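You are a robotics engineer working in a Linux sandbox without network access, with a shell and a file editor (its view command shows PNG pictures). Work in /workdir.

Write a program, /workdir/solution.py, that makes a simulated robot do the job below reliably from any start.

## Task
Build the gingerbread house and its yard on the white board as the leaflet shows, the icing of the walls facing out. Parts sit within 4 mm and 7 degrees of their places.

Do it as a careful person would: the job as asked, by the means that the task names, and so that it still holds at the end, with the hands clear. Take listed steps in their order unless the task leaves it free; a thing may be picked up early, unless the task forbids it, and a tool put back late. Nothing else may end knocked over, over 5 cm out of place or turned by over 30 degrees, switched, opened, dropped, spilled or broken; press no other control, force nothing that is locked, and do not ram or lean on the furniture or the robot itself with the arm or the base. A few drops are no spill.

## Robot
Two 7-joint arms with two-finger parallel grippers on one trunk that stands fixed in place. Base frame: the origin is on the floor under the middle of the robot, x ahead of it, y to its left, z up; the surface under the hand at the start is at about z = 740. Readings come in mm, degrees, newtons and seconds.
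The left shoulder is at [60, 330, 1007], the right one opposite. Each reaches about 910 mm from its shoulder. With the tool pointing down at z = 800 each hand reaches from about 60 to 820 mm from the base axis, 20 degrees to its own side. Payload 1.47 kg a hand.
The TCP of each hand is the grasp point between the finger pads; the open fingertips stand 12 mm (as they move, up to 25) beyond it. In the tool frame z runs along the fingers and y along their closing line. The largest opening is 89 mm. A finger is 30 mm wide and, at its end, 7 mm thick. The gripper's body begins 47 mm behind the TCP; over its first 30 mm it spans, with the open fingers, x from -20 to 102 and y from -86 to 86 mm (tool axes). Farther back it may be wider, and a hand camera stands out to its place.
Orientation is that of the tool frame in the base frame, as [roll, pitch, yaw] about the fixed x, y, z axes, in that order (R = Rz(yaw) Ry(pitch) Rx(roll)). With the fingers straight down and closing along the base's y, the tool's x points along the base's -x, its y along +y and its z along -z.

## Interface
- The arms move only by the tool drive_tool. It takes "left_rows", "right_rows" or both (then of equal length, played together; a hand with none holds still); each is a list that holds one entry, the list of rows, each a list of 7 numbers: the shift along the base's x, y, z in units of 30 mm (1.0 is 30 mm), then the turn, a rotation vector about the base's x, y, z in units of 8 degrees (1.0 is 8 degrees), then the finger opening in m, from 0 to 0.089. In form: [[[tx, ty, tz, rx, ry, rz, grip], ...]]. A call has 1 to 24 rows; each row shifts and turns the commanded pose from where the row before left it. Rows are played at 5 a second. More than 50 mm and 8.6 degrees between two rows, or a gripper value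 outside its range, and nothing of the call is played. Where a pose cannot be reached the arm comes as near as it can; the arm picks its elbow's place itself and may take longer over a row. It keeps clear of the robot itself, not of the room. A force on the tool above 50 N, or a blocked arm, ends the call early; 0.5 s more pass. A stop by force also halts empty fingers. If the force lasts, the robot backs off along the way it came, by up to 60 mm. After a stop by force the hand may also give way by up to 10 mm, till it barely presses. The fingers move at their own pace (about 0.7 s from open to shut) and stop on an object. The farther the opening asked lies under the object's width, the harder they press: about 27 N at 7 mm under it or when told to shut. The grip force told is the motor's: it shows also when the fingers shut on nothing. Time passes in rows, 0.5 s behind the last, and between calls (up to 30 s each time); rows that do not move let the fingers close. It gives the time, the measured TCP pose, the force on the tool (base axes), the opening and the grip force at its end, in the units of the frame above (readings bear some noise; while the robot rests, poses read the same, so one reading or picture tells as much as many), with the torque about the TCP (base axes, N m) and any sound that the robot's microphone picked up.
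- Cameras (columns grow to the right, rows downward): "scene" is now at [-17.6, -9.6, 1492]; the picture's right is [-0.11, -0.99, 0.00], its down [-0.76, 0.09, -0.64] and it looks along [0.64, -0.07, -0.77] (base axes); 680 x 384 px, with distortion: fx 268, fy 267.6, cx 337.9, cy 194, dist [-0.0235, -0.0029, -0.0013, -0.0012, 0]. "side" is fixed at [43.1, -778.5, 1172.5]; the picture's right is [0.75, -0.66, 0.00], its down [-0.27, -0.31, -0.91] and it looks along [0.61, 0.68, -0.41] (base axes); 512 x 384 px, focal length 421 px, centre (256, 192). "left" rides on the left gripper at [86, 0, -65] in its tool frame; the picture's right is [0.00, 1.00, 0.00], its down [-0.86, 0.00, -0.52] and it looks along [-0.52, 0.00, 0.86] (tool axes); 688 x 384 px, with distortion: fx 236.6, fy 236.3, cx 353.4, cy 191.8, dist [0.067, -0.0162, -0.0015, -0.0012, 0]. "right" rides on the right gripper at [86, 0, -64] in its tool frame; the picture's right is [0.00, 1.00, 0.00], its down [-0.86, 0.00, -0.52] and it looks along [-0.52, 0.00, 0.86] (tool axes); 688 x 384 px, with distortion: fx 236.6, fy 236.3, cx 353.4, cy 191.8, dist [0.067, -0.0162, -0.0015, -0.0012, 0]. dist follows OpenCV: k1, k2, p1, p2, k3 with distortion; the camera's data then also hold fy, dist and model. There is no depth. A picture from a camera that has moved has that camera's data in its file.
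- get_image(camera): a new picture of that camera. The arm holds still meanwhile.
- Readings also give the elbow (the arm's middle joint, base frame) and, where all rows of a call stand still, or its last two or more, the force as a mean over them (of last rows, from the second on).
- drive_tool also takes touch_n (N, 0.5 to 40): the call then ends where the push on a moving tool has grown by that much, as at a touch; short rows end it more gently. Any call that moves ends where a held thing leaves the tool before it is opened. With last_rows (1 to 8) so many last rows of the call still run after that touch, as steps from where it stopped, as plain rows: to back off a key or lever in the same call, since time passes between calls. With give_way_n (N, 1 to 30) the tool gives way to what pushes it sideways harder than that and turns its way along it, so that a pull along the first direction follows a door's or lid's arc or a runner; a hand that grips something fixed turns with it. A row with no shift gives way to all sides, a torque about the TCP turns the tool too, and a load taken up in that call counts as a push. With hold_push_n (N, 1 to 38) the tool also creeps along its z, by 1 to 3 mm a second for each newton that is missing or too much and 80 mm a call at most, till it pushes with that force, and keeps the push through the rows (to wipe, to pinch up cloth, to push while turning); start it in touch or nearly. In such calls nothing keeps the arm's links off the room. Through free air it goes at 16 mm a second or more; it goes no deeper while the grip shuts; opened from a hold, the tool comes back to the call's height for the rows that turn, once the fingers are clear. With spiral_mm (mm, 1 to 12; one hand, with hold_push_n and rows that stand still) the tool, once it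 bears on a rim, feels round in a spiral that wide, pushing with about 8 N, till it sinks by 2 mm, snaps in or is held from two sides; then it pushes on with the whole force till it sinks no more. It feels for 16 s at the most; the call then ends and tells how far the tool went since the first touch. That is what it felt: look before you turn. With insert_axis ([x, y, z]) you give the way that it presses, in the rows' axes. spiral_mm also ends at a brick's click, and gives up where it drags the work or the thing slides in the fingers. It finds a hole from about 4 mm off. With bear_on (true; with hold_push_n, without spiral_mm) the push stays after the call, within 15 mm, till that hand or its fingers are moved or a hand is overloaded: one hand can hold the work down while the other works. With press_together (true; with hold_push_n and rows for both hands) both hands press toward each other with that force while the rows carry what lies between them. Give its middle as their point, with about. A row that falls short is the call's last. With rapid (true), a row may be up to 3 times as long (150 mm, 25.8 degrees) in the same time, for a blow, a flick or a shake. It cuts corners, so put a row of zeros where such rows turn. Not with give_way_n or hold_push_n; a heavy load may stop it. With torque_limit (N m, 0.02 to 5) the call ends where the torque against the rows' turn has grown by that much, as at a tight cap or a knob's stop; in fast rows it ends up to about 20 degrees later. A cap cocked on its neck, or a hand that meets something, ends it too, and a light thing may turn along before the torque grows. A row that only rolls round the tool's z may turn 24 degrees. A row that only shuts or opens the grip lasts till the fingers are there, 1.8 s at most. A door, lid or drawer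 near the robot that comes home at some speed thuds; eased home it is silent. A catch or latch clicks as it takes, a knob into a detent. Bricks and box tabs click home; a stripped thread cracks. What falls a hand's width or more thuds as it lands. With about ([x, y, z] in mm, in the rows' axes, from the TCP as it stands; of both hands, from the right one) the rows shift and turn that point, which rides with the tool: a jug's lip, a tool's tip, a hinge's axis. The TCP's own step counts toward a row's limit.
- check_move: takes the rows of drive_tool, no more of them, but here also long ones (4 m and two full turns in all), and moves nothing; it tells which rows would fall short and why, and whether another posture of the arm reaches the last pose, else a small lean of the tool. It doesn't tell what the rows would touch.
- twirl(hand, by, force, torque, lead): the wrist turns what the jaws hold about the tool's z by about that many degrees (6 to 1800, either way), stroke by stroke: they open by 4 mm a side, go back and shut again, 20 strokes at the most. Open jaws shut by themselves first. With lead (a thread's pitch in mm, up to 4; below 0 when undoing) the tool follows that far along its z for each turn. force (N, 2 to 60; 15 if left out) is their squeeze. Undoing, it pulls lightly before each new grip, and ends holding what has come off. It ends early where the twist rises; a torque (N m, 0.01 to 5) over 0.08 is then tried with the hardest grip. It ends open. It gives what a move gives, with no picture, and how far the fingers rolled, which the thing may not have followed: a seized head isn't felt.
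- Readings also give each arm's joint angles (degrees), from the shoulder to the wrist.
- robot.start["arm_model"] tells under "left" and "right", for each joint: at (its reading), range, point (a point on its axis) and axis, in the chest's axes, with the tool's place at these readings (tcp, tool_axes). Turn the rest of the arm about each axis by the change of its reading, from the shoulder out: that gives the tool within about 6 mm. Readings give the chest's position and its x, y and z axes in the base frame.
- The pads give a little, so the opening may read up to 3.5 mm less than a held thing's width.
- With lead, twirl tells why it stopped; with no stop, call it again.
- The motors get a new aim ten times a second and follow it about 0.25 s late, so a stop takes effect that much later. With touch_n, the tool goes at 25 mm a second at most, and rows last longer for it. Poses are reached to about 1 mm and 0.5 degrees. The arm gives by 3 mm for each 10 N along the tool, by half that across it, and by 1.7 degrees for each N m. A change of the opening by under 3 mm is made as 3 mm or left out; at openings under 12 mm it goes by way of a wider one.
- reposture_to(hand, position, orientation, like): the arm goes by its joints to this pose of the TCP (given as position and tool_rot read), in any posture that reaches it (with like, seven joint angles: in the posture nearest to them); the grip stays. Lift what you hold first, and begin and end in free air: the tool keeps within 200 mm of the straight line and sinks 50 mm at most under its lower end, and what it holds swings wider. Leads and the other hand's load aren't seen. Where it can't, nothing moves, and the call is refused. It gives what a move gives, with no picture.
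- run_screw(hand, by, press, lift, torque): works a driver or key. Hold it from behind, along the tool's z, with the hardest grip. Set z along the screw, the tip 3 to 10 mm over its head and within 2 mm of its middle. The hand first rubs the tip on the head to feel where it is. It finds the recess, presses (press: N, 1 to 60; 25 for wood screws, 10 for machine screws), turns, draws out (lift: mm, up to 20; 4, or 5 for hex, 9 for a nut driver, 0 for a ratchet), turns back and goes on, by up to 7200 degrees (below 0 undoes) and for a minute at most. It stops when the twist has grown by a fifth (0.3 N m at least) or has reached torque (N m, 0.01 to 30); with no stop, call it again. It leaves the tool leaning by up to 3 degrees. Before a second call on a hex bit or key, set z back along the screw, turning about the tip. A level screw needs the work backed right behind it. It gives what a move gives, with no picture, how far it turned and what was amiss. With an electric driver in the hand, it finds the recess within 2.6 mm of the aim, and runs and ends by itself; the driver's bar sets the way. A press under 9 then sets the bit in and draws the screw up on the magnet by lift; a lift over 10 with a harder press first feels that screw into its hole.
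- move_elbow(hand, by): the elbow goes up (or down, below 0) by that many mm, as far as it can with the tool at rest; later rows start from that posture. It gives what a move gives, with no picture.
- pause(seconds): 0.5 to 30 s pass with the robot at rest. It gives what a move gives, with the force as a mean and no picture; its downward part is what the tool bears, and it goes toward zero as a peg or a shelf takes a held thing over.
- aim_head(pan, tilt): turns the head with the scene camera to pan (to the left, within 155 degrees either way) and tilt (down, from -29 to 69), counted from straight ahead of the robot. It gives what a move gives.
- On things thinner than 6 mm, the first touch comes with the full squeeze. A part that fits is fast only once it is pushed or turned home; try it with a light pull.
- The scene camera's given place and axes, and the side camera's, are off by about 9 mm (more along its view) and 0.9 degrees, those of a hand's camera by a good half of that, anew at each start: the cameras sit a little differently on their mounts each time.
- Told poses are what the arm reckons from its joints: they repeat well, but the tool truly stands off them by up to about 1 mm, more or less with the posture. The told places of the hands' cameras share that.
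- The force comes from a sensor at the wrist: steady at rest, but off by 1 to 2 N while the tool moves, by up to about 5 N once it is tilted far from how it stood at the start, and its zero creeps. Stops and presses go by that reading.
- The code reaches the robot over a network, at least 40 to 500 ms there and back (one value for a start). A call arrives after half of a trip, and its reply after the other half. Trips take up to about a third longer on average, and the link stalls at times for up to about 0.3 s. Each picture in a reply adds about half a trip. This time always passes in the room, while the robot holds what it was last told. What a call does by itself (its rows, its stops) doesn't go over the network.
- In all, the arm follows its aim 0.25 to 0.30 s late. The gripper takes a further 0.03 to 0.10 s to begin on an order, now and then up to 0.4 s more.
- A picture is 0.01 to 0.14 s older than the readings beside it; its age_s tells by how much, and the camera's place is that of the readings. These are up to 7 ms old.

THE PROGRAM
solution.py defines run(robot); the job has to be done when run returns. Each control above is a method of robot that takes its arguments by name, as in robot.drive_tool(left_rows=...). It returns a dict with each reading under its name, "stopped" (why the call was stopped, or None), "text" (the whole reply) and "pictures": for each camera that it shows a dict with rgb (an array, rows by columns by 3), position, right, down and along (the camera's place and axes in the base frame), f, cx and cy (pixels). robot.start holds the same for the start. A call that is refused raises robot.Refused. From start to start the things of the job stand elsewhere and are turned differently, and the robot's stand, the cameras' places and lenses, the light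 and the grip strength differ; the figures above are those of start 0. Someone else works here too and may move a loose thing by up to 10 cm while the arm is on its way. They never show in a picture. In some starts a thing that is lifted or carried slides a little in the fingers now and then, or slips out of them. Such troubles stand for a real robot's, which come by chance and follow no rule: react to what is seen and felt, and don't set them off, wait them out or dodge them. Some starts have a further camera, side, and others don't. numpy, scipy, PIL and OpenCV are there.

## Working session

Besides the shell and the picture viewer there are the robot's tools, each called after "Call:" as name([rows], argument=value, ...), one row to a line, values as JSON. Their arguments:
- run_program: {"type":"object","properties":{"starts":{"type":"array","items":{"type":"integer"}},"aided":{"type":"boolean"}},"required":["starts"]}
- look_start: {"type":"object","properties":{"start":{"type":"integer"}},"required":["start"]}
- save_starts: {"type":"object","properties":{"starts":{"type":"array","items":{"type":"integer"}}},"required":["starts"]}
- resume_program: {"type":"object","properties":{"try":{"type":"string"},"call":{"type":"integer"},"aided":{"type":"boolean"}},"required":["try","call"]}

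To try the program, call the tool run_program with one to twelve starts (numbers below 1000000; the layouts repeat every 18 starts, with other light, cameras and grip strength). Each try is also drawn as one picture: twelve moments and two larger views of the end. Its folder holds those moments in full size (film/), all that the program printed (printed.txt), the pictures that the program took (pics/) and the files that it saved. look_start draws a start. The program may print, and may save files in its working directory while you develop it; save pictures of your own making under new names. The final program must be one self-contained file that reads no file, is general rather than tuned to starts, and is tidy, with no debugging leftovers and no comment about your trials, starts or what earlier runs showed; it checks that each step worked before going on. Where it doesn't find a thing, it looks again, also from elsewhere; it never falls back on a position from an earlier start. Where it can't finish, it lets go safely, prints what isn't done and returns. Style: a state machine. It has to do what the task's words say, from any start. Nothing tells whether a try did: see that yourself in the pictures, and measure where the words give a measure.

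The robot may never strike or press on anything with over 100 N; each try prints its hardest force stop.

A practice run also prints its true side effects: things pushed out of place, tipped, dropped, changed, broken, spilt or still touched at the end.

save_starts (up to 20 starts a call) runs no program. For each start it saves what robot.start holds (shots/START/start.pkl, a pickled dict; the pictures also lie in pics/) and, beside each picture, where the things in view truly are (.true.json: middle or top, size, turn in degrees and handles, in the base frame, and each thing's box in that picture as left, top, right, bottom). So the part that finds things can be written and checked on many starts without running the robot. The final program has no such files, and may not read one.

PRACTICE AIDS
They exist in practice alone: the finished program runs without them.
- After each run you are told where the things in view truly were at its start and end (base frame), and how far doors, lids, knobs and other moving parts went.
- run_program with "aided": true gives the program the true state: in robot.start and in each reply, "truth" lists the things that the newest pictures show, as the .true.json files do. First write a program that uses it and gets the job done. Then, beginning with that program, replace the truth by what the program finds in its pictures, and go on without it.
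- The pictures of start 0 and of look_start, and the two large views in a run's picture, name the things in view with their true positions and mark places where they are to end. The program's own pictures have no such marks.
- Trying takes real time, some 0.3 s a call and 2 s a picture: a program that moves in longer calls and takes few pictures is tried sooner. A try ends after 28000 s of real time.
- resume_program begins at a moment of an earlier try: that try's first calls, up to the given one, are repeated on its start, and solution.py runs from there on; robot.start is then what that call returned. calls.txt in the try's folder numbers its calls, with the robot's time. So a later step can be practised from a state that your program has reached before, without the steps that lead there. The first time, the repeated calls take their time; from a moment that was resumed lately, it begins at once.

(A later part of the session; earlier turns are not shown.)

```bash
cd /workdir; cat src/60_eyes.py; cat src/45_table.py
```

```text
# ------------------------------------------------------------------ keeping track of things


def white_of(view, board):
    """The colour that the board's top has in a picture."""
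    _, u, v = view.faces(BOARD, board, [])
    return np.percentile(view.rgb[v, u], 60, axis=0)


def reversed_pose(shape, pose):
    """The pose after half a turn about the shape's own upright middle line."""
    return pose @ about(shift(shape.middle), turn(Z * 180))


def as_held(part):
    return pinched(part.shape, part.local, np.clip((part.giver.opening - 0.45) / part.giver.job.width, 0.78, 1))


def measure(shape, pose, views, bodies, pivot, play, stray, sink=np.inf):
    """Sights a shape at a pose with a little play, unless it has clearly strayed from there.

    Both play and stray are sizes along and about the axes of the pivot; it can't be lower by more than sink.
    """
    def possible(poses):
        return (poses - pose)[..., 2, :] @ np.r_[shape.middle, 1] > -sink

    near, far = (about(pivot, scatter(sizes, 1500)) @ pose for sizes in (play, stray))
    stayed = [sight(shape, pose, views, play, bodies, pivot, (5, 3, 2))]
    if shape is CANE:
        stayed.append(search(shape, near, views, np.array(play) / 2, bodies, pivot, tries=2))
    strayed = search(shape, far[possible(far)], views, np.array(stray) / 3, bodies, pivot, tries=2)
    return likeliest(max(stayed, key=merit), *[strayed] * int(possible(strayed.pose)))


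class Eyes:
    """Brings the table's beliefs into line with pictures."""

    def __init__(self, table):
        self.table, self.semblance = table, np.eye(4)

    def model(self, carrier):
        """The board or a rack with its parts as one shape, its height, and the bodies that may hide it."""
        shape, members = self.table.load(carrier)
        return shape, BOARD_TOP if carrier.shape is BOARD else RACK_TOP, self.table.bodies(*members, *self.table.trays)

    def discover(self, carrier, view):
        """Finds the board or a rack anywhere in the scene camera's picture."""
        shape, height, bodies = self.model(carrier)
        shape = BOARD if carrier.shape is BOARD else shape
        tint = {BOARD: Colour.WHITE, HOUSE_RACK: Colour.BISCUIT, YARD_RACK: Colour.PALE}[carrier.shape]
        poses = guesses(shape, tint, [view], [shift(0, 0, height)], count=60000)
        found = search(shape, poses[poses[:, 1, 0] < -0.4], [view], (12, 12, 6, 0.5, 0.5, 4), bodies)
        if found.support > 0.55:
            carrier.put(rested(found.pose, height))

    def discover_leaflet(self, view):
        behind = shift(self.table.board.pose[:2, 3] + (220, 0), TABLE) @ turn(Z * -90)
        found = search(LEAFLET, behind @ scatter((90, 70, 0, 0, 0, 12), 15000), [view], (12, 12, 1, 0.3, 0.3, 4))
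        if found.support > 0.55:
            self.table.leaflet.put(rested(found.pose, TABLE))

    def follow(self, carrier, views, astray=0.0):
        """Measures the board or a rack anew; astray is how far it may be from where it was."""
        before, (shape, height, bodies) = carrier.pose, self.model(carrier)
        start = rested(before, height)
        if astray:
            poses = start @ scatter((astray, astray, 0, 0, 0, 1 + astray / 5), int(300 * astray))
            start = rested(search(shape, poses, views, (7, 7, 2, 0.2, 0.2, 2.5), bodies, tries=3).pose, height)
        if carrier.shape is BOARD:
            carrier.put(start)
            shape, bodies = BOARD, self.table.bodies(carrier)
        found = fit(shape, start, views, (3, 3, 0.2 if shape is BOARD else 0.05, 0.03, 0.03, 1), bodies,
                    reaches=(7, 4, 2.5, 2))
        good = (found.support - (0.66 if shape is BOARD else 0.5)) * found.samples > 7
        carrier.put(found.pose if good else before)
        return good

    def recognise(self, part, views, trusting=False):
        """Sights a part about where it is believed to be and measures it anew; tells whether it shows there.

        If trusting, a part in a seat is taken to be in it or gone, and not askew.
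        """
        shape, pose, bodies = part.shape, part.pose, self.table.bodies(part)
        if not part.seat:
            found = measure(shape, pose, views, bodies, shift(part.middle), (3, 3, 0.05, 0.05, 0.05, 3), (15, 15, 0, 0, 0, 12))
        elif trusting:
            found = sight(shape, pose, views, PLAY[shape], bodies, pose, (5, 3, 2))
        else:
            found = measure(shape, pose, views, bodies, pose, PLAY[shape], (4, 4, 5, 6, 6, 6), sink=1.5)
        if convincing(found):
            self.table.register(part, found.pose)
        return found

    def note_grip(self, part, view):
        """Notes where a part, whose place in the fingers is known, seems to be from that hand's camera."""
        found = sight(as_held(part), part.pose, [view], (1, 0.5, 1.5, 0.1, 0.7, 0.1), self.table.bodies(part),
                      part.carrier.pose, (5, 3, 2))
        self.semblance = inverse(part.pose) @ found.pose if found.support > 0.5 else np.eye(4)

    def slid_pose(self, part, views):
        """The pose of a part in the fingers if it has slid or turned there, else None.

        The first of the views is that of the hand which holds it.
        """
        arm, shape = part.carrier, as_held(part)
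        semblance, slack = (self.semblance, (1.2, 1.2)) if len(views) == 1 else (np.eye(4), (2.5, 2))
        swivel = 5.0 * (part.shape is ROOF)
        found = measure(shape, part.pose @ semblance, views, self.table.bodies(part) + views[0].fingers, arm.pose,
                        np.array([3, 0.5, 3, 0.3 + swivel, 3, 0.3 + swivel]) * 0.1 * len(views) ** 2,
                        (3, 0, 8, swivel, 8, swivel))
        pose = found.pose @ inverse(semblance)
        return pose if found.support > 0.5 and not within(shape, pose, part.pose, *slack) else None

    def follow_offer(self, part, views):
        """Measures a part that one hand holds out to the other; tells whether it shows there. It may have swung."""
        pinch = frame(apply(part.pose, part.giver.job.contact), part.giver.pose[:3, :3])
        found = measure(as_held(part), part.pose, views, self.table.bodies(part) + views[0].fingers, pinch,
                        (1.5, 0.7, 1.5, 0.7, 3, 1), (6, 0, 7, 2, 30, 3))
        if convincing(found):
            part.put(found.pose, part.giver)
        return convincing(found)

    def spot(self, part, views, near, radius, fallen):
        """The best sighting of a part in its seats or standing, maybe tilted; if it has fallen, also lying or leaning.

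        It is sought anywhere, or within a radius of the place near.
        """
        shape, bodies = part.shape, self.table.bodies(part)
        known = [body for body in bodies if body[0] is LEAFLET or body[0] in RESTS]

        def possible(sighting):
            return convincing(sighting, 0.05) and self.table.admits(part, sighting.pose)

        def among(rests, tilt, count):
            rests = [grounded(shape, rest, height) for rest in rests for height in (TABLE + 2, BOARD_TOP + 1)]
            poses = guesses(shape, shape.skin_colour[0], views, rests, known, count, near, radius)
            return search(shape, poses, views, (4, 4, 2 + tilt / 3, tilt, tilt, 6), bodies)

        seats = [seat.pose for seat in (part.goal, *self.table.free_slots(part))
                 if near is None or length((seat.pose[:3, 3] - near)[:2]) < radius + shape.radius]
        upright = [sight(shape, pose, views, (1, 1, 1, 1, 1, 1), bodies) for pose in seats]
        upright, others = upright + [among(RESTS[shape][:1], 0.3, 12000)], []
        if fallen:
            wobbles = scatter((0, 0, 0, 25, 25, 0), 90)
            leaning = [wobble @ rest for wobble, rest in zip(wobbles, itertools.cycle(RESTS[shape]))]
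            askew = [pose @ about(shift(shape.middle), scatter((5, 5, 8, 10, 10, 8), 4000)) for pose in seats]
            others += [among(RESTS[shape], 0.5, 25000), among(leaning, 6, 40000)]
            others += [search(shape, np.vstack(askew), views, (3, 3, 3, 4, 4, 4), bodies)] if askew else []
        best = max(upright + others, key=merit)
        if best.pose is None:
            return UNSEEN
        middle = apply(best.pose, shape.middle)
        others.append(search(shape, about(shift(middle), scatter((3, 3, 3, 7, 7, 7), 2000)) @ best.pose, views,
                             (3, 3, 3, 4, 4, 4), bodies, tries=2))
        if fallen and shape in GUMDROPS.values():
            tumbled = shift(middle[:2], self.table.floor(middle) + 7) @ scatter((0, 0, 0, 1e3, 1e3, 1e3), 70)
            others.append(max(UNSEEN, *filter(possible, (sight(shape, pose, views, (3, 3, 3, 15, 15, 15), bodies, None, (4, 3, 2.5, 2))
                                                         for pose in tumbled @ shift(-shape.middle))), key=merit))
        found = likeliest(max([UNSEEN, *filter(possible, upright)], key=merit), *filter(possible, others))
        if shape is ROOF and found.pose is not None:
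            found = max(found, sight(shape, reversed_pose(shape, found.pose), views, (3, 3, 2, 1, 1, 3), bodies), key=merit)
        return found

    def face_colours(self, part, views, side, columns, rows):
        """The colours that the pictures show at a grid of spots on the front (-1) or back (1) of a plate."""
        points = apply(part.pose, [(x, 3.5 * side, z) for x in columns for z in rows])
        colours = [np.zeros((0, 3))]
        for view in views:
            facing = points[unit(view.eye - points) @ part.pose[:3, 1] * side > 0.3]
            u, v = np.int32(view.project(facing[view.sees(facing, self.table.bodies(part))]) + 0.5).T
            colours.append(view.rgb[v, u] + 4)
        return np.vstack(colours)

    def read_icing(self, part, views):
        """Turns the belief about a plate round if its icing is on the other side; tells whether either side shows."""
        def icing(side):
            red, _, blue = self.face_colours(part, views, side, np.arange(-34, 35, 1.5), np.arange(24, 61, 1.5)).T
            return np.mean(blue > 0.55 * red) if len(red) > 500 else 0.035

        front, back = icing(-1), icing(1)
        if back > front:
            self.table.register(part, reversed_pose(part.shape, part.pose))
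        return back != front

    def door_on(self, gable, views):
        """Above zero if a gable shows the red door, below if it doesn't, and zero if its front isn't seen."""
        middle, beside = (self.face_colours(gable, views, -1, columns, range(30, 49, 2))
                          for columns in (range(-8, 9, 2), (-27, -25, -23, -21, 21, 23, 25, 27)))
        if min(len(middle), len(beside)) < 20:
            return 0.0
        return np.median(np.log(middle[:, 0] / middle[:, 1])) - np.median(np.log(beside[:, 0] / beside[:, 1])) - 0.3


# ------------------------------------------------------------------ what is on the table

HOVER = 10.0
# By how much a part may seem to be shifted, tilted and turned in a seat.
# A gable that has tipped against the rim of its slot misses the roof; a cane can't tilt far in its hole.
SEATED_WITHIN = {**{shape: (3.2, 5, 5) for shape in SYMMETRIES}, GABLE: (3.2, 2.7, 5), CANE: (3.5, 10, 6),
                 **{shape: (3.5, 18, 18) for shape in GUMDROPS.values()}}


def tray(front, back):
    """The tray under a rack, in the rack's frame: its floor and its rims."""
    floor, rim = TRAY_FLOOR - RACK_TOP, TRAY_FLOOR - RACK_TOP + 9
    spans = [((-138, 138), (front, back), (floor - 5, floor))]
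    spans += [(x, (front, back), (floor, rim)) for x in ((-138, -132), (132, 138))]
    spans += [((-132, 132), y, (floor, rim)) for y in ((front, front + 6), (back - 6, back))]
    return Shape([(Colour.TRAY, box(*span)) for span in spans], 4.0)


def box_gap(points, low, high):
    beyond = np.maximum(low - points, points - high)
    return np.linalg.norm(np.maximum(beyond, 0), axis=-1) + np.minimum(beyond.max(-1), 0)


def within(shape, a, b, distance, angle):
    """Whether two poses of a shape put its middle and its axes so near to each other."""
    return all(np.less(apart(a @ shift(shape.middle), b @ shift(shape.middle)), (distance, angle)))


class Thing:
    """Something and where it is believed to be; it rides along with its carrier, if it has one."""

    def __init__(self, name, shape, carrier=None, local=None):
        self.name, self.shape, self.carrier, self.local = name, shape, carrier, local

    @property
    def pose(self):
        under = np.eye(4) if self.carrier is None else self.carrier.pose
        return None if self.local is None or under is None else under @ self.local

    @property
    def middle(self):
        return apply(self.pose, self.shape.middle)

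    def put(self, pose, carrier=None):
        self.carrier, self.local = carrier, pose if carrier is None else inverse(carrier.pose) @ pose


class Seat(Thing):
    """A place for a part of some shape. The part goes in along the seat's z and is guided for the last entry mm.

    rest is the part's pose in the seat's frame.
    """

    def __init__(self, name, shape, carrier, local, entry=0.0, rest=np.eye(4)):
        super().__init__(name, shape, carrier, local)
        self.entry, self.rest = entry, rest

    @property
    def axis(self):
        return self.pose[:3, 2]

    def way_out(self):
        """The shift that frees a part from it."""
        return self.axis * (self.entry + HOVER)


class Part(Thing):
    """A part of the kit. While it is lost its pose is None; just_found holds from a search to the next grasp."""

    def __init__(self, goal, slot=None):
        super().__init__(goal.name, goal.shape, *((slot.carrier, slot.local) if slot else ()))
        self.goal, self.seat = goal, slot
        self.last_seen, self.just_found = None, False

    @property
    def done(self):
        return self.seat is self.goal

    @property
    def giver(self):
        """The arm that holds it, if any."""
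        return self.carrier if isinstance(self.carrier, Arm) else None

    @property
    def at_goal(self):
        """Whether it is in its goal, though maybe askew or not fully home."""
        return length(self.middle - apply(self.goal.pose, self.shape.middle)) < 15

    def source(self):
        """Its seat, or one made for where it lies or is held out."""
        if self.seat or self.at_goal:
            return self.seat or self.goal
        return Seat('its former place', self.shape, None, shift(self.pose[:3, 3]), -HOVER if self.giver else 8.0)

    def lose(self):
        if self.pose is not None:
            self.last_seen = np.r_[self.middle[:2], BOARD_TOP]
        self.carrier = self.local = self.seat = None


class Table:
    """Everything that the robot knows of; the parts are listed in the leaflet's order."""

    def __init__(self):
        self.board, self.leaflet = Thing('board', BOARD), Thing('leaflet', LEAFLET)
        self.racks = [Thing('house rack', HOUSE_RACK), Thing('yard rack', YARD_RACK)]
        self.trays = [Thing('tray', tray(*TRAY_SPANS[rack.shape]), rack, np.eye(4)) for rack in self.racks]
        self.slots = [Seat('a rack', shape, rack, local @ turn(Z * yaw), -local[2, 3])
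                      for yaw in (0, 180) for rack in self.racks for shape, local in RACKED[rack.shape]]
        self.parts = []
        for name, shape, place, entry in STEPS:
            taken = [part.seat for part in self.parts]
            slot = next((slot for slot in self.slots if slot.shape is shape and slot not in taken), None)
            self.parts.append(Part(Seat(name, shape, self.board, place, entry), slot))

    @property
    def waiting(self):
        return [part for part in self.parts if not part.done]

    @property
    def front(self):
        """The x and y of a place in front of the board that both hands reach, well within the table's edge."""
        return apply(self.board.pose, (0, -150, 0))[:2] * (1, 0.5)

    def bodies(self, *without):
        things = [self.board, self.leaflet, *self.racks, *self.trays, *self.parts]
        return [(thing.shape, thing.pose) for thing in things if thing.pose is not None and thing not in without]

    def bodies_at_turn(self, part):
        """The other bodies as they will stand when it is a part's turn."""
        earlier = self.parts[:self.parts.index(part)]
        return self.bodies(part, *earlier) + [(other.shape, (other if other.done else other.goal).pose) for other in earlier]

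    def load(self, carrier):
        """A carrier with the parts on it as one shape, and the things that make it up."""
        parts = [part for part in self.parts if part.carrier is carrier]
        return assembly((carrier.shape, np.eye(4)), *[(part.shape, part.local) for part in parts]), [carrier, *parts]

    def floor(self, point):
        """The height of the flat top that lies under a point."""
        tops = [(self.board, BOARD_TOP), *((rack, RACK_TOP) for rack in self.racks),
                *((tray, TRAY_FLOOR) for tray in self.trays)]
        return next((height for thing, height in tops if box_gap(
            apply(inverse(thing.pose), point)[:2], thing.shape.low[:2], thing.shape.high[:2]) < 0), TABLE)

    def free_slots(self, part):
        others = [other.pose for other in self.parts if other is not part and other.pose is not None]
        return [slot for slot in self.slots
                if slot.shape is part.shape and all(apart(slot.pose, pose)[0] > 15 for pose in others)]

    def free_spots(self, part, rest, height=0.0):
        """Seats on the trays, on the board and in front of it where a part has room, turned in this way and so high up."""
        shape = part.shape
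        spots = [(tray, (x, tray.shape.low[1] + y, TRAY_FLOOR - RACK_TOP))
                 for y in (55, 100) for x in (0, -70, 70) for tray in self.trays]
        spots += [(self.board, (x, -155, -BOARD_THICKNESS)) for x in (0, -70, 70)]
        if all(other.done for other in self.parts[:self.parts.index(part)]):
            spots += [(self.board, (x, -62, 0)) for x in (0, -40, 40)]
        rest = grounded(shape, rest @ shift(-shape.middle), height)
        seats = [Seat('a free spot', shape, carrier, shift(spot) @ turn(Z * yaw), 0, rest) for carrier, spot in spots
                 for yaw in range(0, 360 if rest[2, 2] < 1 else 360 // len(SYMMETRIES[shape]), 90)]
        points = np.vstack([apply(pose, body.cloud) for body, pose in self.bodies(part) + self.bodies_at_turn(part)])
        points = {floor: points[points[:, 2] > floor + 2] for floor in {seat.pose[2, 3] for seat in seats}}
        return [seat for seat in seats if shape.distance(apply(inverse(seat.pose @ seat.rest), points[seat.pose[2, 3]])) > 10]

    def register(self, part, pose):
        """Records a part's measured pose; near a seat it is in that seat, near a rest on a flat top it lies flat."""
        shape, middle = part.shape, apply(pose, part.shape.middle)
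        for seat, turned in itertools.product([part.goal, *self.free_slots(part)], SYMMETRIES[shape]):
            step = step_between(seat.pose @ turned @ shift(shape.middle), pose @ shift(shape.middle))
            if all(np.less((length(step[:3]), length(step[3:5]), abs(step[5])), SEATED_WITHIN[shape])):
                part.seat = seat
                return part.put(pose, seat.carrier)
        for rest in RESTS[shape]:
            up = pose[:3, :3] @ rest[2, :3]
            levelled = about(shift(middle), turn(unit(np.cross(up, Z)) * angle_between(up, Z))) @ pose
            lying = grounded(shape, levelled, self.floor(middle))
            if within(shape, lying, pose, 4, 6):
                pose = lying
        part.seat = None
        return part.put(pose)

    def admits(self, part, pose):
        """Whether a part would rest on something at a pose, and neither in a flat top nor in another part."""
        obstacles, points = Obstacles(self.bodies(part)), apply(pose, part.shape.cloud)
        shared = [np.isfinite(shape.tree.query(apply(inverse(there), points), distance_upper_bound=3)[0]).mean()
                  for shape, there in self.bodies(part) if shape in RESTS]
        return (max(shared, default=0) < 0.55 and obstacles.load_gap(part.shape, pose) < 7
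                and obstacles.above_ground(points.mean(0)) > -1 and points[:, 2].min() > TABLE - 4)

    def over(self, part):
        """The later parts that stand or lie over this one's goal."""
        low, high, back = part.shape.low, part.shape.high + 30 * Z, inverse(part.goal.pose)
        return [other for other in self.parts[self.parts.index(part) + 1:]
                if other.pose is not None and box_gap(apply(back @ other.pose, other.shape.cloud), low, high).min() < 0]


class Obstacles:
    """Distances from the hand, or from what it holds, to the bodies and the table."""

    def __init__(self, bodies):
        self.points = np.vstack([apply(pose, shape.cloud) for shape, pose in bodies]).T.copy()
        self.slabs = []
        for shape, pose in bodies:
            if shape in (BOARD, HOUSE_RACK, YARD_RACK) or shape.skin_colour[0] == Colour.TRAY:
                top = TRAY_FLOOR - RACK_TOP if shape.skin_colour[0] == Colour.TRAY else 0
                self.slabs.append((inverse(pose), shape.low, np.r_[shape.high[:2], top]))

    def with_hand(self, tool, opening):
        """These obstacles and a hand."""
        more = copy.copy(self)
        more.points = np.hstack([self.points, apply(tool, hand_cloud(round(opening))).T])
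        return more

    def above_ground(self, points):
        """The distance of each point from the table and from the flat things on it."""
        gaps = points[..., 2] - TABLE
        for back, low, high in self.slabs:
            gaps = np.minimum(gaps, box_gap(apply(back, points), low, high))
        return gaps

    def points_in(self, pose, middle, half_size):
        """The points that lie in a box, both in the frame of a pose."""
        points = pose[:3, :3].T @ self.points - (pose[:3, 3] @ pose[:3, :3] + middle)[:, None]
        return points[:, (np.abs(points) < np.array(half_size)[:, None]).all(0)].T + middle

    def hand_gap(self, tool, opening):
        points = self.points_in(tool, (25, 0, -105), (105, 120, 160))
        return min(hand_gap(opening, points), self.above_ground(apply(tool, hand_corners(round(opening)))).min())

    def load_gap(self, shape, pose):
        points = self.points_in(pose, shape.middle, (shape.high - shape.low) / 2 + 25)
        return min(shape.distance(points), self.above_ground(apply(pose, shape.edge)).min())
```

```bash
cd /workdir; head -c 14000 runs/029_start121/log.txt; cat dev/dropall.py
```

```text
0s #0 ORIENT 
    search board v[0] s0.90 c0.98 n160 [587.1  83.9 763.3] err[-11.6 -15.8   5.2] tilt 0/0
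    search rack v[1] s0.76 c0.53 n158 [684.  470.6 763.6] 
    search rack v[1] s0.75 c0.23 n266 [ 599.7 -224.3  763.3] 
    search leaflet v[1] s0.86 c0.91 n60 [792.  114.5 741.6] 
11s #5 CALIBRATE 
    calibrate 6 [ 0.9  6.  -6.6  0.2 -0.2  0.5] [1.5 1.6 1.6 1.6 0.6 1.1] err[-0.3 -0.1 -0.1] tilt 0/0
    pads -0.12
    calibrate 6 [ 1.5  0.5 -1.7  0.3  0.   0.4] [2.  1.3 1.5 1.3 3.7 3. ] err[ 0.2 -0.3  0.2] tilt 0/0
    pads 0.09
55s #31 SURVEY 
    search board v[14] s0.87 c0.98 n159 [590.9  84.  758.1] err[-11.3 -11.9   0.2] tilt 0/0
    search leaflet v[14] s0.87 c0.91 n60 [802.  102.8 743.1] 
    search rack v[15, 16, 17] s0.85 c0.60 n1284 [700.9 460.6 758.8] 
    fit rack v[15, 16, 17] s0.83 c0.00 n1283 [-0.1  0.2  0.  -0.1 -0.   0. ] 
    search rack v[18, 19, 20] s0.66 c0.28 n2081 [ 614.1 -235.2  760.1] 
    fit rack v[18, 19, 20] s0.65 c0.00 n2081 [ 0.   0.4  0.1  0.  -0.  -0. ] 
    sight roof v[14, 15, 16, 17, 18, 19, 20] s0.27 c0.01 n365 [-1.6 -0.2  0.2  1.5 -0.3  1.2] err[-290.3  -55.6  -94.2] tilt 35/0
    search roof v[14, 15, 16, 17, 18, 19, 20] s0.85 c0.54 n955 [594.5 522.1 744.5] err[-0.4  0.2 -0.5] tilt 0/0
    search roof v[14, 15, 16, 17, 18, 19, 20] s0.85 c0.55 n913 [594.5 522.2 744.4] err[-0.4  0.3 -0.6] tilt 0/0
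    sight roof v[14, 15, 16, 17, 18, 19, 20] s0.74 c0.52 n878 [-0.1  0.  -0.1  0.2  0.  -0. ] err[ 0.4 -0.3 -0.6] tilt 0/0
    search roof v[21, 22, 23] s0.86 c0.73 n1051 [594.4 522.2 744.8] err[-0.3  0.3 -0.2] tilt 0/0
    search roof v[21, 22, 23] s0.86 c0.73 n1051 [594.4 522.2 744.8] err[-0.3  0.3 -0.2] tilt 0/0
    sight roof v[21, 22, 23] s0.74 c0.69 n1061 [-0.1  0.   0.   0.   0.1 -0. ] err[ 0.3 -0.3 -0.1] tilt 0/0
      reg left roof None [593.7 527.6 758. ] [-0.0, 0.0, 1.0]
    sight roof v[14, 15, 16, 17, 18, 19, 20] s0.19 c0.01 n428 [ 2.2  1.3 -0.7 -0.6 -1.5 -0.8] err[262.   60.9 274.3] tilt 33/0
    search roof v[14, 15, 16, 17, 18, 19, 20] s0.84 c0.52 n889 [551.4 405.5 744.2] err[ 0.   0.3 -0.8] tilt 0/0
    search roof v[14, 15, 16, 17, 18, 19, 20] s0.85 c0.52 n840 [551.4 405.5 744.2] err[ 0.   0.3 -0.8] tilt 0/0
    sight roof v[14, 15, 16, 17, 18, 19, 20] s0.75 c0.49 n835 [-0.   0.  -0.1  0.3 -0.2  0. ] err[-0.1 -0.3 -0.9] tilt 0/0
    search roof v[24, 25, 26] s0.84 c0.73 n1056 [551.2 405.2 744.7] err[ 0.3  0.2 -0.3] tilt 0/0
    search roof v[24, 25, 26] s0.85 c0.73 n1052 [551.2 405.2 744.7] err[ 0.3  0.2 -0.3] tilt 0/0
    sight roof v[24, 25, 26] s0.74 c0.68 n1045 [-0.  -0.   0.1  0.1 -0.   0. ] err[-0.3 -0.2 -0.2] tilt 0/0
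      reg right roof None [551.2 399.7 758. ] [-0.0, -0.0, 1.0]
    sight chimney v[14, 15, 16, 17, 18, 19, 20] s0.27 c0.13 n269 [-1.6 -2.5  1.1 -0.   0.2 -1.3] err[ 53.3 207.2 114.8] tilt 0/0
    search chimney v[14, 15, 16, 17, 18, 19, 20] s0.75 c0.83 n514 [430.3 116.1 739.4] err[ 0.2  0.1 -0.1] tilt 0/0
    search chimney v[14, 15, 16, 17, 18, 19, 20] s0.75 c0.83 n514 [430.3 116.3 739.4] err[ 0.2  0.2 -0.1] tilt 0/0
    search chimney v[27, 28, 29] s0.75 c0.91 n667 [430.1 116.3 739.4] err[-0.1  0.2 -0.1] tilt 0/0
    search chimney v[27, 28, 29] s0.74 c0.91 n666 [430.  116.3 739.4] err[-0.1  0.2 -0.1] tilt 0/0
      reg chimney None [430.  116.2 762.5] [0.0, 0.0, 1.0]
    sight red v[14, 15, 16, 17, 18, 19, 20] s0.24 c0.00 n177 [-0.4 -0.1 -1.8 -0.1  0.1 -0. ] 
    search red v[14, 15, 16, 17, 18, 19, 20] s0.75 c0.32 n104 [ 762.5 -216.6  739.2] 
    search red v[14, 15, 16, 17, 18, 19, 20] s0.76 c0.34 n105 [ 764.8 -216.9  739. ] 
    search red v[30, 31, 32] s0.75 c0.64 n201 [ 761.8 -216.2  740.3] 
    search red v[30, 31, 32] s0.76 c0.64 n200 [ 761.9 -215.8  740.4] 
      reg red gumdrop None [ 761.8 -216.2  749. ] [-0.0, 0.0, 1.0]
    sight yellow v[14, 15, 16, 17, 18, 19, 20] s0.32 c0.00 n147 [ 0.4  0.5 -0.2 -0.1 -0.1  0. ] 
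    search yellow v[14, 15, 16, 17, 18, 19, 20] s0.80 c0.79 n104 [ 523.1 -478.2  738.3] 
    search yellow v[14, 15, 16, 17, 18, 19, 20] s0.82 c0.86 n107 [ 523.6 -479.8  738.9] 
    search yellow v[33, 34, 35] s0.73 c0.94 n201 [ 523.1 -477.   740.5] 
    search yellow v[33, 34, 35] s0.72 c0.93 n200 [ 523.3 -477.2  740.4] 
      reg yellow gumdrop None [ 523.1 -477.   749. ] [0.0, -0.0, 1.0]
    sight purple v[14, 15, 16, 17, 18, 19, 20] s0.32 c0.00 n132 [ 1.  -0.1 -0.5 -0.2  0.1 -0. ] 
    search purple v[14, 15, 16, 17, 18, 19, 20] s0.84 c0.74 n131 [412.4  25.9 740.2] 
    search purple v[14, 15, 16, 17, 18, 19, 20] s0.86 c0.73 n128 [412.1  26.8 740.5] 
    search purple v[36, 37, 38] s0.90 c0.94 n198 [411.8  26.2 740. ] 
    search purple v[36, 37, 38] s0.90 c0.95 n198 [411.9  26.2 740. ] 
      reg purple gumdrop None [411.9  26.2 749. ] [0.0, 0.0, 1.0]
206s #90 PLAN door gable
    left cost 1.4 w7.0 to door gable grasp [ 0.   0.  75.9] [ 0.  0. -1.] cam [1. 0. 0.] cpu 0.5
206s #90 APPROACH 
    fit rack v[39] s0.73 c0.00 n339 [-0.3  1.   0.   0.  -0.  -0. ] 
    seen gable v[39] s0.73 c0.99 n148 [-0.1 -0.   0.   0.  -0.  -0.1] err[-1.   0.6  0.5] tilt 0/0
      reg door gable a rack [725.6 399.  802.5] [0.0, 0.0, 1.0]
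219s #92 GRASP 
      grip 0.0 -> 6.0 27.3 N F [-0.1  0.1  0.4]
    learn gable v[40] s0.78 c1.00 n136 [ 0.9 -0.  -0.6 -0.  -0.1 -0. ] err[-0.1  0.1 -0.3] tilt 0/0
230s #99 CARRY 
      SOUND heard: thud
      grip 0.0 -> 0.0 22.6 N F [0.  0.5 0.3]
    SOUND DROPPED at[-130,63,134]
235s #102 SEEK door gable
    search rack v[41] s0.87 c0.98 n191 [603.6  73.8 758.2] 
    fit board v[41] s0.86 c0.00 n159 [0.1 0.2 0.  0.  0.  0. ] err[ 0.2 -0.2  0. ] tilt 0/0
    search rack v[41] s0.73 c0.50 n128 [707.9 465.8 755.6] 
    fit rack v[41] s0.73 c0.00 n129 [ 1.5 -2.1 -0.  -0.  -0.   0.2] 
    search rack v[41] s0.75 c0.21 n266 [ 612.3 -235.4  760.3] 
    fit rack v[41] s0.75 c0.00 n266 [ 0.4  1.   0.   0.  -0.   0. ] 
    search rack v[42, 43, 44] s0.76 c0.99 n1490 [604.   74.1 757.6] 
    fit board v[42, 43, 44] s0.86 c0.00 n1145 [-0.   0.1 -0.3 -0.   0.   0. ] err[-0.1  0.1 -0.3] tilt 0/0
    sight gable v[41, 42, 43, 44] s0.47 c0.00 n289 [ 0.2 -0.3  0.2 -1.2  0.1  0.3] err[ 182.4 -103.     4.7] tilt 1/0
    sight gable v[41, 42, 43, 44] s0.18 c0.03 n458 [-0.  -0.3  0.2  0.4 -0.2  0.8] err[123.   -1.8   0.3] tilt 0/0
    sight gable v[41, 42, 43, 44] s0.18 c0.03 n458 [ 0.   0.4  0.2 -0.4  0.2  0.8] err[-123.     2.     0.4] tilt 0/0
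    search gable v[41, 42, 43, 44] s0.77 c0.73 n773 [682.3 266.2 740.4] err[-0.1 -0.1 -0.1] tilt 0/0
    search gable v[41, 42, 43, 44] s0.77 c0.73 n773 [682.4 266.4 740.2] err[-0.2  0.  -0.3] tilt 0/0
    search gable v[41, 42, 43, 44] s0.77 c0.73 n773 [682.4 266.3 740.2] err[ 0.2  0.  -0.3] tilt 0/0
    search gable v[41, 42, 43, 44] s0.50 c0.00 n288 [599.1  75.4 747.7] err[ 183.8 -103.8   25.2] tilt 6/0
    search gable v[41, 42, 43, 44] s0.77 c0.73 n773 [682.4 266.3 740.2] err[-0.2 -0.  -0.3] tilt 0/0
    search gable v[45, 46, 47] s0.73 c0.98 n698 [682.2 265.9 739.7] err[-0.2  0.  -0.8] tilt 0/0
    search gable v[45, 46, 47] s0.73 c0.98 n697 [682.3 265.5 739.7] err[ 0.2 -0.  -0.8] tilt 0/0
    search gable v[45, 46, 47] s0.73 c0.99 n697 [682.2 266.1 739.6] err[ 0.1 -0.  -0.9] tilt 0/0
    search gable v[45, 46, 47] s0.73 c0.98 n697 [682.2 266.1 739.6] err[-0.1  0.  -0.9] tilt 0/0
      reg door gable None [682.  265.8 793.5] [0.0, -0.0, 1.0]
      reg door gable None [682.  265.8 793.5] [-0.0, 0.0, 1.0]
274s #117 INSPECT 
    search rack v[48, 49, 50] s0.75 c0.99 n1821 [603.6  74.4 757.7] 
    fit board v[48, 49, 50] s0.84 c0.00 n1198 [ 0.1  0.1  0.1  0.   0.  -0. ] err[-0.4 -0.2  0.1] tilt 0/0
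292s #123 PLAN door gable
    left cost 1.3 w7.0 to door gable grasp [ 0.   0.  75.9] [ 0.  0. -1.] cam [1. 0. 0.] cpu 0.0
292s #123 APPROACH 
    meas gable v[51] s0.77 c1.00 n153 err[-0.3  0.2 -0.5] tilt 0/0 | -0.00 [-0.5  0.2 -0.  -0.  -0.   0.4] 
      reg door gable None [682.2 266.4 793.5] [-0.0, 0.0, 1.0]
297s #125 GRASP 
      grip 0.0 -> 6.0 26.9 N F [-0.1  0.2  0.5]
    learn gable v[52] s0.79 c0.97 n137 [ 0.5 -0.   0.1 -0.   0.1  0. ] err[ 0.4  0.5 -0.4] tilt 0/0
308s #131 CARRY 
    meas gable v[53] s0.81 c0.97 n137 err[ 0.1 -0.1  0.7] tilt 0/0 | -0.05 [ 2.3 -0.   0.7  0.   3.3  0. ] 
    fit board v[54] s0.91 c0.00 n361 [ 0.3  0.3 -0.   0.  -0.   0. ] err[-0.   0.1 -0. ] tilt 0/0
311s #134 AIM 
    meas gable v[55] s0.78 c0.92 n137 err[0.3 0.2 0.4] tilt 0/0 | -0.29 [ -0.4   0.  -17.   -0.   -1.5  -0. ] 
    fit board v[55] s0.92 c0.00 n345 [-0.  -0.3 -0.1  0.  -0.  -0. ] err[-0.1 -0.3 -0.1] tilt 0/0
314s #136 INSERT 
      push 3.5 [ 0.5 -0.3  0.2  0.1  0.  -0.3] op 6.0 touch
320s #140 RELEASE 
      grip 19.0 -> 18.8 0.0 N F [-0.1  0.3  0.2]
325s #142 CHECK 
    fit board v[56] s0.89 c0.00 n363 [-0.1  0.5  0.1  0.   0.   0. ] err[-0.1  0.2  0.1] tilt 0/0
    meas gable v[56] s0.76 c0.98 n147 err[-0.4 -0.1 -0.4] tilt 0/0 | -0.06 [-3.1 -0.4  0.1  0.2  1.5 -0.4] 
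325s #143 PLAN window gable
    left cost 1.9 w7.0 to window gable grasp [ 5.   0.  65.5] [-0.2  0.  -1. ] cam [-1.   0.   0.2] cpu 0.0
325s #143 APPROACH 
    fit rack v[57] s0.75 c0.00 n256 [0.1 0.2 0.  0.  0.  0.1] 
    seen gable v[57] s0.76 c0.98 n144 [ 0.1 -0.   0.   0.2  0.   0. ] err[-0.6  0.4  0.5] tilt 0/0
      reg window gable a rack [726.4 522.6 802.5] [-0.0, 0.0, 1.0]
333s #146 GRASP 
      grip 0.0 -> 5.6 27.1 N F [0.  0.3 0.3]
    learn gable v[58] s0.74 c0.88 n107 [-0.2  0.1 -0.3  0.   0.4  0. ] err[-0.4 -0.2 -0.8] tilt 0/0
346s #155 CARRY 
      SOUND heard: thud
      grip 0.0 -> 0.0 22.8 N F [0.3 0.1 0. ]
    SOUND DROPPED at[-166,119,133]
352s #158 SEEK window gable
    search rack v[59] s0.84 c0.91 n193 [601.2  73.2 761.3] 
    fit board v[59] s0.84 c0.00 n140 [-0.1  2.5  0.   0.   0.  -0. ] err[ 0.4 -0.3  0. ] tilt 0/0
    search rack v[59] s0.67 c0.46 n114 [704.7 464.8 760.3] 
    fit rack v[59] s0.67 c0.00 n104 [-0.7  0.7  0.   0.  -0.   0.1] 
    search rack v[59] s0.75 c0.21 n266 [ 611.2 -235.1  761.3] 
    fit rack v[59] s0.75 c0.00 n265 [ 0.7  1.9  0.   0.  -0.  -0.1] 
    search rack v[60, 61, 62] s0.79 c0.97 n1340 [604.2  73.9 758. ] 
    fit board v[60, 61, 62] s0.88 c0.00 n974 [-0.1  0.1 -0.  -0.   0.   0. ] err[ 0.1  0.2 -0. ] tilt 0/0
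    search rack v[60, 61, 62] s0.58 c0.29 n743 [700.4 444.9 763. ] 
    fit rack v[60, 61, 62] s0.56 c0.00 n743 [-0.1  0.7  0.  -0.   0.   0. ] 
    sight gable v[59, 60, 61, 62] s0.25 c0.00 n328 [-1.1  0.5  0.7 -0.2  1.   0.1] err[  0.  -89.6  -0.3] tilt 1/0
    sight gable v[59, 60, 61, 62] s0.29 c0.03 n464 [-2.   0.3 -0.2  0.8  0.3  1. ] err[-72.1  65.7  45.1] tilt 1/76
    sight gable v[59, 60, 61, 62] s0.29 c0.03 n464 [ 2.  -0.3 -0.2 -0.8 -0.3  1. ] err[ 72.1 -65.8  45. ] tilt 1/76
    search gable v[59, 60, 61, 62] s0.26 c0.84 n481 [662.9 329.3 731.5] err[17.2  3.  28.9] tilt 1/76
    search gable v[59, 60, 61, 62] s0.67 c0.97 n513 [662.  259.7 747.4] err[-0.3  6.6  0.8] tilt 88/76
    search gable v[59, 60, 61, 62] s0.88 c0.98 n584 [661.9 260.3 742.4] err[-0.   0.3 -0. ] tilt 76/76
    search gable v[59, 60, 61, 62] s0.59 c0.03 n360 [742.8 370.9 766.5] err[ 62.8 -80.4  60.1] tilt 32/76
    search gable v[59, 60, 61, 62] s0.88 c0.98 n583 [661.9 260.3 742.4] err[-0.   0.5 -0. ] tilt 76/76
    sight gable v[63, 64, 65] s0.18 c0.02 n480 [-1.4 -1.2  0.6 -0.3  1.1  0.6] err[-71.9  64.   46.1] tilt 1/76
    sight gable v[63, 64, 65] s0.18 c0.02 n479 [ 1.4  1.   0.6  0.2 -1.1  0.6] err[ 71.9 -64.1  46. ] tilt 1/76
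    search gable v[63, 64, 65] s0.23 c0.80 n482 [662.2 326.5 742.6] err[14.6 -0.5 40.1] tilt 1/76
    search gable v[63, 64, 65] s0.56 c0.94 n526 [661.4 260.4 743.3] err[ 0.6 -9.8  1.2] tilt 87/76
    search gable v[63, 64, 65] s0.83 c0.97 n672 [661.5 260.7 742.4] err[-0.4  0.7  0.4] tilt 76/76
    search gable v[63, 64, 65] s0.50 c0.02 n485 [739.6 373.5 753.9] err[ 71.8 -68.2  35.6] tilt 34/76
    search gable v[63, 64, 65] s0.83 c0.97 n672 [661.5 260.7 742.4] err[-0.4  0.7  0.4] tilt 76/76
      reg window gable None [659.6 312.5 755.4] [0.01, -0.97, 0.24]
      reg window gable None [659.6 312.5 755.4] [-0.01, 0.97, 0.24]
392s #173 INSPECT 
    search rack v[66, 67, 68] s0.78 c0.98 n1967 [604.   74.4 758. ] 
    fit board v[66, 67, 68] s0.86 c0.00 n1165 [-0.1  0.   0.1  0.   0.  -0. ] err[-0.4  0.1  0.1] tilt 0/0
    meas gable v[66, 67, 68] s0.74 c0.78 n512 err[-0.3 -0.3 -0.4] tilt 1/0 | +0.00 [ 0.6 -0.1 -0.   0.3  0.   0.1] 
411s #179 PLAN window gable
    left cost 20.3 w76.4 to the other hand grasp [  0.   12.5 100.6] [ 0.  -1.   0.2] cam [0.  0.2 1. ] cpu 15.5
411s #179 APPROACH 
    meas gable v[69] s0.78 c0.95 n255 err[-0.2 -0.6  0. ] tilt 76/76 | -0.00 [-0.6  0.1 -0.4  0.  -0.1 -0. ] 
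      reg window gable None [660.2 312.2 755.4] [-0.01, 0.97, 0.24]
435s #182 GRASP 
      grip 71.4 -> 73.2 5.9 N F [ 0.7 -0.5  3. ]
    learn gable v[70] s0.51 c0.81 n123 [ 1.3 -2.2  0.4 -0.5 -0.1  0. ] err[0.7 0.8 0.8] tilt 76/76
447s #192 CARRY 
    meas gable v[71] s0.34 c0.78 n143 err[ 0.8  7.9 -0.2] tilt 76/66 | +0.29 [ -0.   -7.4   0.1 -10.6   0.    0. ] TAKEN err[0.8 0.  0.3] tilt 65/66
    meas gable v[72] s0.46 c0.13 n237 err[ -2.2  31.8 -14.9] tilt 63/26 | +0.54 [  2.3 -31.6  16.4 -53.5  -4.1  -0.2] TAKEN err[ 0.1 -0.5  2.6] tilt 26/26
453s #195 PLAN window gable
    right cost 19.1 w7.0 to window gable grasp [-67.4   0.   83.7] [ 0.9  0.  -0.5] cam [0.5 0.  0.9] cpu 1.2
453s #195 APPROACH 
    meas gable v[74, 73] s0.69 c0.93 n276 err[ 0.3 -0.1  1. ] tilt 26/26 | +0.00 [ 0.3  0.4 -2.  -0.2 -0.8 -0.1] 
458s #198 GRASP 
      grip 0.0 -> 5.6 26.5 N F [0.2 0.7 0.4]
      grip 88.4 -> 88.0 0.1 N F [-0.1  0.2  0. ]
    learn gable v[75] s0.62 c1.00 n124 [-0.2  0.8 -0.4 -0.1 -0.1  0.1] err[0.3 2.2 0.8] tilt 26/26
471s #208 CARRY 
    meas gable v[76] s0.61 c0.98 n124 err[0.3 1.8 0.6] tilt 26/26 | -0.06 [ 4.  -0.  -1.8 -0.  -1.3 -0. ] 
    fit board v[77] s0.85 c0.00 n293 [ 0.6 -0.6  0.3 -0.   0.   0.1] err[ 0.1 -0.5  0.3] tilt 0/0
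480s #213 AIM 
    meas gable v[78] s0.74 c1.00 n117 err[-0.2  1.8  1.3] tilt 0/2 | -0.02 [10.9 -0.  -9.4 -0.  -4.8 -0. ] 
 
_DROPPED=set()
def _TRICK(b, name):
    k=b.table.parts.index(b.part) if b.part else -1
    if name=='finish' and b.part and not b.part.done and not b.tries['inspect',None] and k not in _SKIPPED:
        log('    GAVE UP Error',b.part.name);_SKIPPED.add(k);b.finish()
        if b.part.pose is None: b.part.put(shift(2000,0,740))
        b.part.seat=b.part.goal;b.early=[p for p in b.early if p is not b.part];return State.CHOOSE
    if name=='inspect' and _SKIPPED: b.in_doubt=False;return State.CHOOSE
    if name=='carry' and k not in _DROPPED:
        _DROPPED.add(k);arm=b.job.arm;rng=np.random.default_rng(int(abs(b.table.board.pose[0,3])*1000)+k)
        if rng.random()>_P(k): return
        look=arm.within_reach(shift(Z * LOOKOUT) @ b.tool_at(b.job.seat.entry + HOVER), LEAST_SPARE + 4)
        b.park(b.other(arm))
        route=plan_route(arm,look,Obstacles(b.table.bodies(b.part)),b.part,18) or [look]
        poses=[p for a,c in zip([arm.pose]+route,route) for p in arm.path(a,c,35)]
        n=max(1,int(len(poses)*min(1,rng.random()*1.25)))
        if n>2: arm.move(*poses[:n-2])
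        g=arm.grip;arm.grip=open_for(b.job.width)+10;arm.drive(poses[max(0,n-2):n+1]);arm.set_grip(g)
        log('    SOUND DROPPED at'+str(apply(inverse(b.table.board.pose),b.part.middle).round().astype(int).tolist()).replace(' ',''));return b.missing()
_SKIPPED=set()
_P=lambda k: .45 if k not in (4,5) else 0
```

```bash
cd /workdir; awk '/#208 CARRY/,/#262/' runs/029_start121/log.txt | cut -c1-190 | head -90
```

```text
471s #208 CARRY 
    meas gable v[76] s0.61 c0.98 n124 err[0.3 1.8 0.6] tilt 26/26 | -0.06 [ 4.  -0.  -1.8 -0.  -1.3 -0. ] 
    fit board v[77] s0.85 c0.00 n293 [ 0.6 -0.6  0.3 -0.   0.   0.1] err[ 0.1 -0.5  0.3] tilt 0/0
480s #213 AIM 
    meas gable v[78] s0.74 c1.00 n117 err[-0.2  1.8  1.3] tilt 0/2 | -0.02 [10.9 -0.  -9.4 -0.  -4.8 -0. ] 
    fit board v[78] s0.88 c0.00 n310 [-0.3 -0.2  0.5 -0.   0.   0. ] err[-0.1 -0.7  0.5] tilt 0/0
483s #215 INSERT 
      push 3.5 [-0.7 -0.6  0.7  0.2 -0.1 -0.1] op 5.2 touch
489s #218 RELEASE 
      grip 19.0 -> 18.8 0.0 N F [0.5 0.1 0.3]
492s #220 CHECK 
    fit board v[79] s0.89 c0.00 n374 [ 0.4  0.6  0.1  0.   0.  -0.2] err[ 0.2 -0.1  0.1] tilt 0/0
    meas gable v[79] s0.53 c0.69 n142 err[ 0.5  0.5 -0.4] tilt 0/0 | +0.00 [-0.2  0.  -0.  -0.1 -0.   0.5] 
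492s #221 PLAN left wall
    left cost 1.3 w7 to left wall grasp [ 0.   0.  50.7] [ 0.  0. -1.] cam [-1.  0.  0.] cpu 1.0
492s #221 APPROACH 
    fit rack v[80] s0.53 c0.00 n312 [ 1. -0.  0. -0. -0.  0.] 
    seen wall v[80] s0.78 c0.96 n122 [ 0.  -0.   0.  -0.3  0.  -0.3] err[16.8 -0.2  0. ] tilt 0/0
      reg left wall a rack [677.6 506.2 783. ] [0.0, -0.0, 1.0]
503s #225 GRASP 
      grip 0.0 -> 6.0 27.1 N F [-0.2  0.2  0.3]
    learn wall v[81] s0.58 c0.86 n142 [ 0.1  0.1  1.4  0.  -0.6  0. ] err[16.6 -0.1  1.5] tilt 1/0
513s #232 CARRY 
    meas wall v[82] s0.55 c0.86 n150 err[16.4  0.5  0.9] tilt 1/0 | +0.01 [-10.6   0.    9.3   0.   25.   -0. ] 
    fit board v[83] s0.92 c0.00 n360 [-0.4 -0.7 -0.2  0.   0.   0. ] err[-0.2 -0.8 -0.2] tilt 0/0
518s #235 AIM 
    meas wall v[84] s0.43 c0.47 n150 err[12.1  0.3 39.8] tilt 1/37 | +0.50 [-13.6  -0.  -39.5   0.   12.1  -0. ] TAKEN err[-1.5  0.3 -0. ] tilt 12/37
520s #237 SHOW 
    meas wall v[85, 86] s0.28 c0.41 n302 err[14.2  0.2 36.3] tilt 0/37 | +0.38 [ -6.7   0.  -45.3   0.   13.   -0. ] TAKEN err[ 6.5  0.2 -5.7] tilt 13/37
    learn wall v[85] s0.80 c0.71 n146 [-1.6 -0.   1.1 -0.   0.4  0. ] err[ 5.2  0.2 -4.5] tilt 13/37
533s #242 CARRY 
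    meas wall v[87] s0.79 c0.71 n146 err[ 5.1  0.2 -4.5] tilt 13/37 | -0.08 [ -7.3   0.  -11.8   0.    6.6   0. ] 
    fit board v[88] s0.87 c0.00 n459 [ 0.4  0.6  0.1 -0.  -0.  -0. ] err[ 0.2 -0.1  0.1] tilt 0/0
536s #245 AIM 
    meas wall v[89] s0.78 c0.72 n146 err[ 5.2 -0.1 -3.9] tilt 0/50 | -0.21 [  3.2   0.  -21.6  -0.   -5.4  -0. ] 
    fit board v[89] s0.91 c0.00 n455 [-0.5 -0.1 -0.2 -0.   0.   0.1] err[-0.3 -0.2 -0.2] tilt 0/0
539s #247 INSERT 
      push 3.5 [ 0.2 -0.1 12.1  0.1 -0.1  0.1] op 5.6 touch
      push 7 [-0.4  0.2 11.9  0.1 -0.1  0.1] op 5.6 touch
556s #256 SHOW 
    meas wall v[90, 91] s0.48 c0.77 n319 err[ 4.6  0.3 -3.8] tilt 1/50 | +0.03 [-6.9  0.   1.5  0.   1.4 -0. ] 
    learn wall v[90] s0.81 c0.73 n145 [-2.7  0.  -0.9 -0.   0.9  0. ] err[ 4.4  0.3 -6.1] tilt 1/50
567s #261 CARRY 
    meas wall v[92] s0.81 c0.72 n145 err[ 4.2  0.3 -6.1] tilt 1/50 | -0.11 [ -7.2   0.  -11.6   0.   15.8   0. ] 
    fit board v[93] s0.88 c0.00 n450 [ 0.2 -0.2 -0.  -0.  -0.  -0.1] err[-0.1 -0.4 -0. ] tilt 0/0
570s #264 AIM 
    meas wall v[94] s0.79 c0.74 n145 err[ 4.   0.4 -5.9] tilt 1/50 | -0.15 [ -7.2   0.  -12.2   0.   12.3   0. ] 
    fit board v[94] s0.92 c0.00 n453 [-0.4  0.4 -0.1 -0.   0.  -0. ] err[-0.4 -0.  -0.1] tilt 0/0
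572s #266 INSERT 
      push 3.5 [ 0.6 -0.4 12.  -0.1 -0.1 -0. ] op 5.6 touch
      push 7 [-0.4  0.8 11.9 -0.1 -0.  -0. ] op 5.6 touch
589s #274 AIM 
    meas wall v[95] s0.79 c0.74 n145 err[ 4.2 -0.4 -5.8] tilt 1/50 | -0.23 [  3.4   0.  -20.7  -0.   -9.3  -0. ] 
    fit board v[95] s0.91 c0.00 n454 [-0.2  0.  -0.1 -0.   0.   0. ] err[-0.6  0.  -0.1] tilt 0/0
590s #276 INSERT 
      push 3.5 [-0.1  1.4 12.1 -0.2  0.2  0. ] op 5.6 touch
      push 7 [-0.4  1.4 12.1 -0.2  0.2  0. ] op 5.6 touch
610s #288 AIM 
    meas wall v[96] s0.79 c0.74 n145 err[ 4.7  0.1 -5.7] tilt 1/49 | -0.16 [ -7.5   0.  -18.1   0.    1.7   0. ] 
    fit board v[96] s0.92 c0.00 n455 [ 0.5 -0.2  0.  -0.  -0.  -0.1] err[-0.1 -0.2  0. ] tilt 0/0
611s #290 INSERT 
      push 3.5 [-0.4 -1.  11.7 -0.2  0.1  0.1] op 5.6 touch
      push 7 [-1.1 -0.9 11.8 -0.2  0.2  0.1] op 5.6 touch
629s #300 AIM 
    meas wall v[97] s0.79 c0.74 n145 err[ 4.4 -0.3 -5.9] tilt 1/49 | -0.15 [ -8.8   0.  -14.5   0.   12.5   0. ] 
    fit board v[97] s0.77 c0.00 n454 [-0.4  0.1 -0.1 -0.   0.   0. ] err[-0.5 -0.1 -0.1] tilt 0/0
630s #302 INSERT 
      push 3.5 [ 2.9  0.2 11.8 -0.2  0.1  0.1] op 5.6 touch
      push 7 [ 2.5  0.4 11.8 -0.2  0.1  0.1] op 5.6 touch
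649s #312 AIM 
    meas wall v[98] s0.78 c0.74 n145 err[ 4.3  0.3 -6. ] tilt 1/50 | -0.12 [-10.4   0.  -11.8   0.   16.6   0. ] 
    fit board v[98] s0.90 c0.00 n453 [ 0.6 -0.2 -0.1 -0.   0.   0.1] err[ 0.1 -0.2 -0.1] tilt 0/0
650s #314 INSERT 
      push 3.5 [-3.  -0.2 11.6 -0.1  0.2 -0. ] op 5.6 touch
      push 7 [-3.3 -0.2 11.6 -0.2  0.2 -0.1] op 5.6 touch
666s #322 SHOW 
    meas wall v[99, 100] s0.47 c0.77 n319 err[ 5.6  0.3 -4. ] tilt 1/49 | -0.12 [ -0.1   0.  -14.4  -0.   -0.2  -0. ] 
    learn wall v[99] s0.82 c0.72 n146 [-3.   0.  -0.8 -0.   0.9  0. ] err[ 4.5  0.4 -6.2] tilt 1/49
678s #327 CARRY 
    meas wall v[101] s0.82 c0.74 n145 err[ 4.3  0.4 -6.2] tilt 1/49 | -0.18 [  4.3   0.  -16.1  -0.   -1.4  -0. ] 
    fit board v[102] s0.74 c0.00 n456 [-0.9 -0.3 -0.2 -0.   0.  -0.1] err[-0.8 -0.5 -0.2] tilt 0/0
680s #330 AIM 
    meas wall v[103] s0.79 c0.73 n145 err[ 4.4 -0.4 -5.9] tilt 1/50 | -0.09 [-15.7   0.  -10.9   0.   16.9   0. ] 
    fit board v[103] s0.72 c0.00 n454 [ 0.6  0.4  0.  -0.   0.   0.1] err[-0.2 -0.1  0. ] tilt 0/0
683s #332 INSERT 
      push 3.5 [ 0.3  3.4 11.9  0.   0.1  0.1] op 5.6 touch
      push 7 [ 0.6  3.4 12.   0.  -0.   0.2] op 5.6 touch
700s #341 AIM 
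    meas wall v[104] s0.83 c0.73 n145 err[ 4.   0.7 -6.5] tilt 1/50 | -0.17 [ -6.2   0.  -18.9   0.    7.7   0. ] 
    fit board v[104] s0.71 c0.00 n454 [-0.   0.3 -0.  -0.   0.   0. ] err[-0.2  0.2 -0. ] tilt 0/0
```

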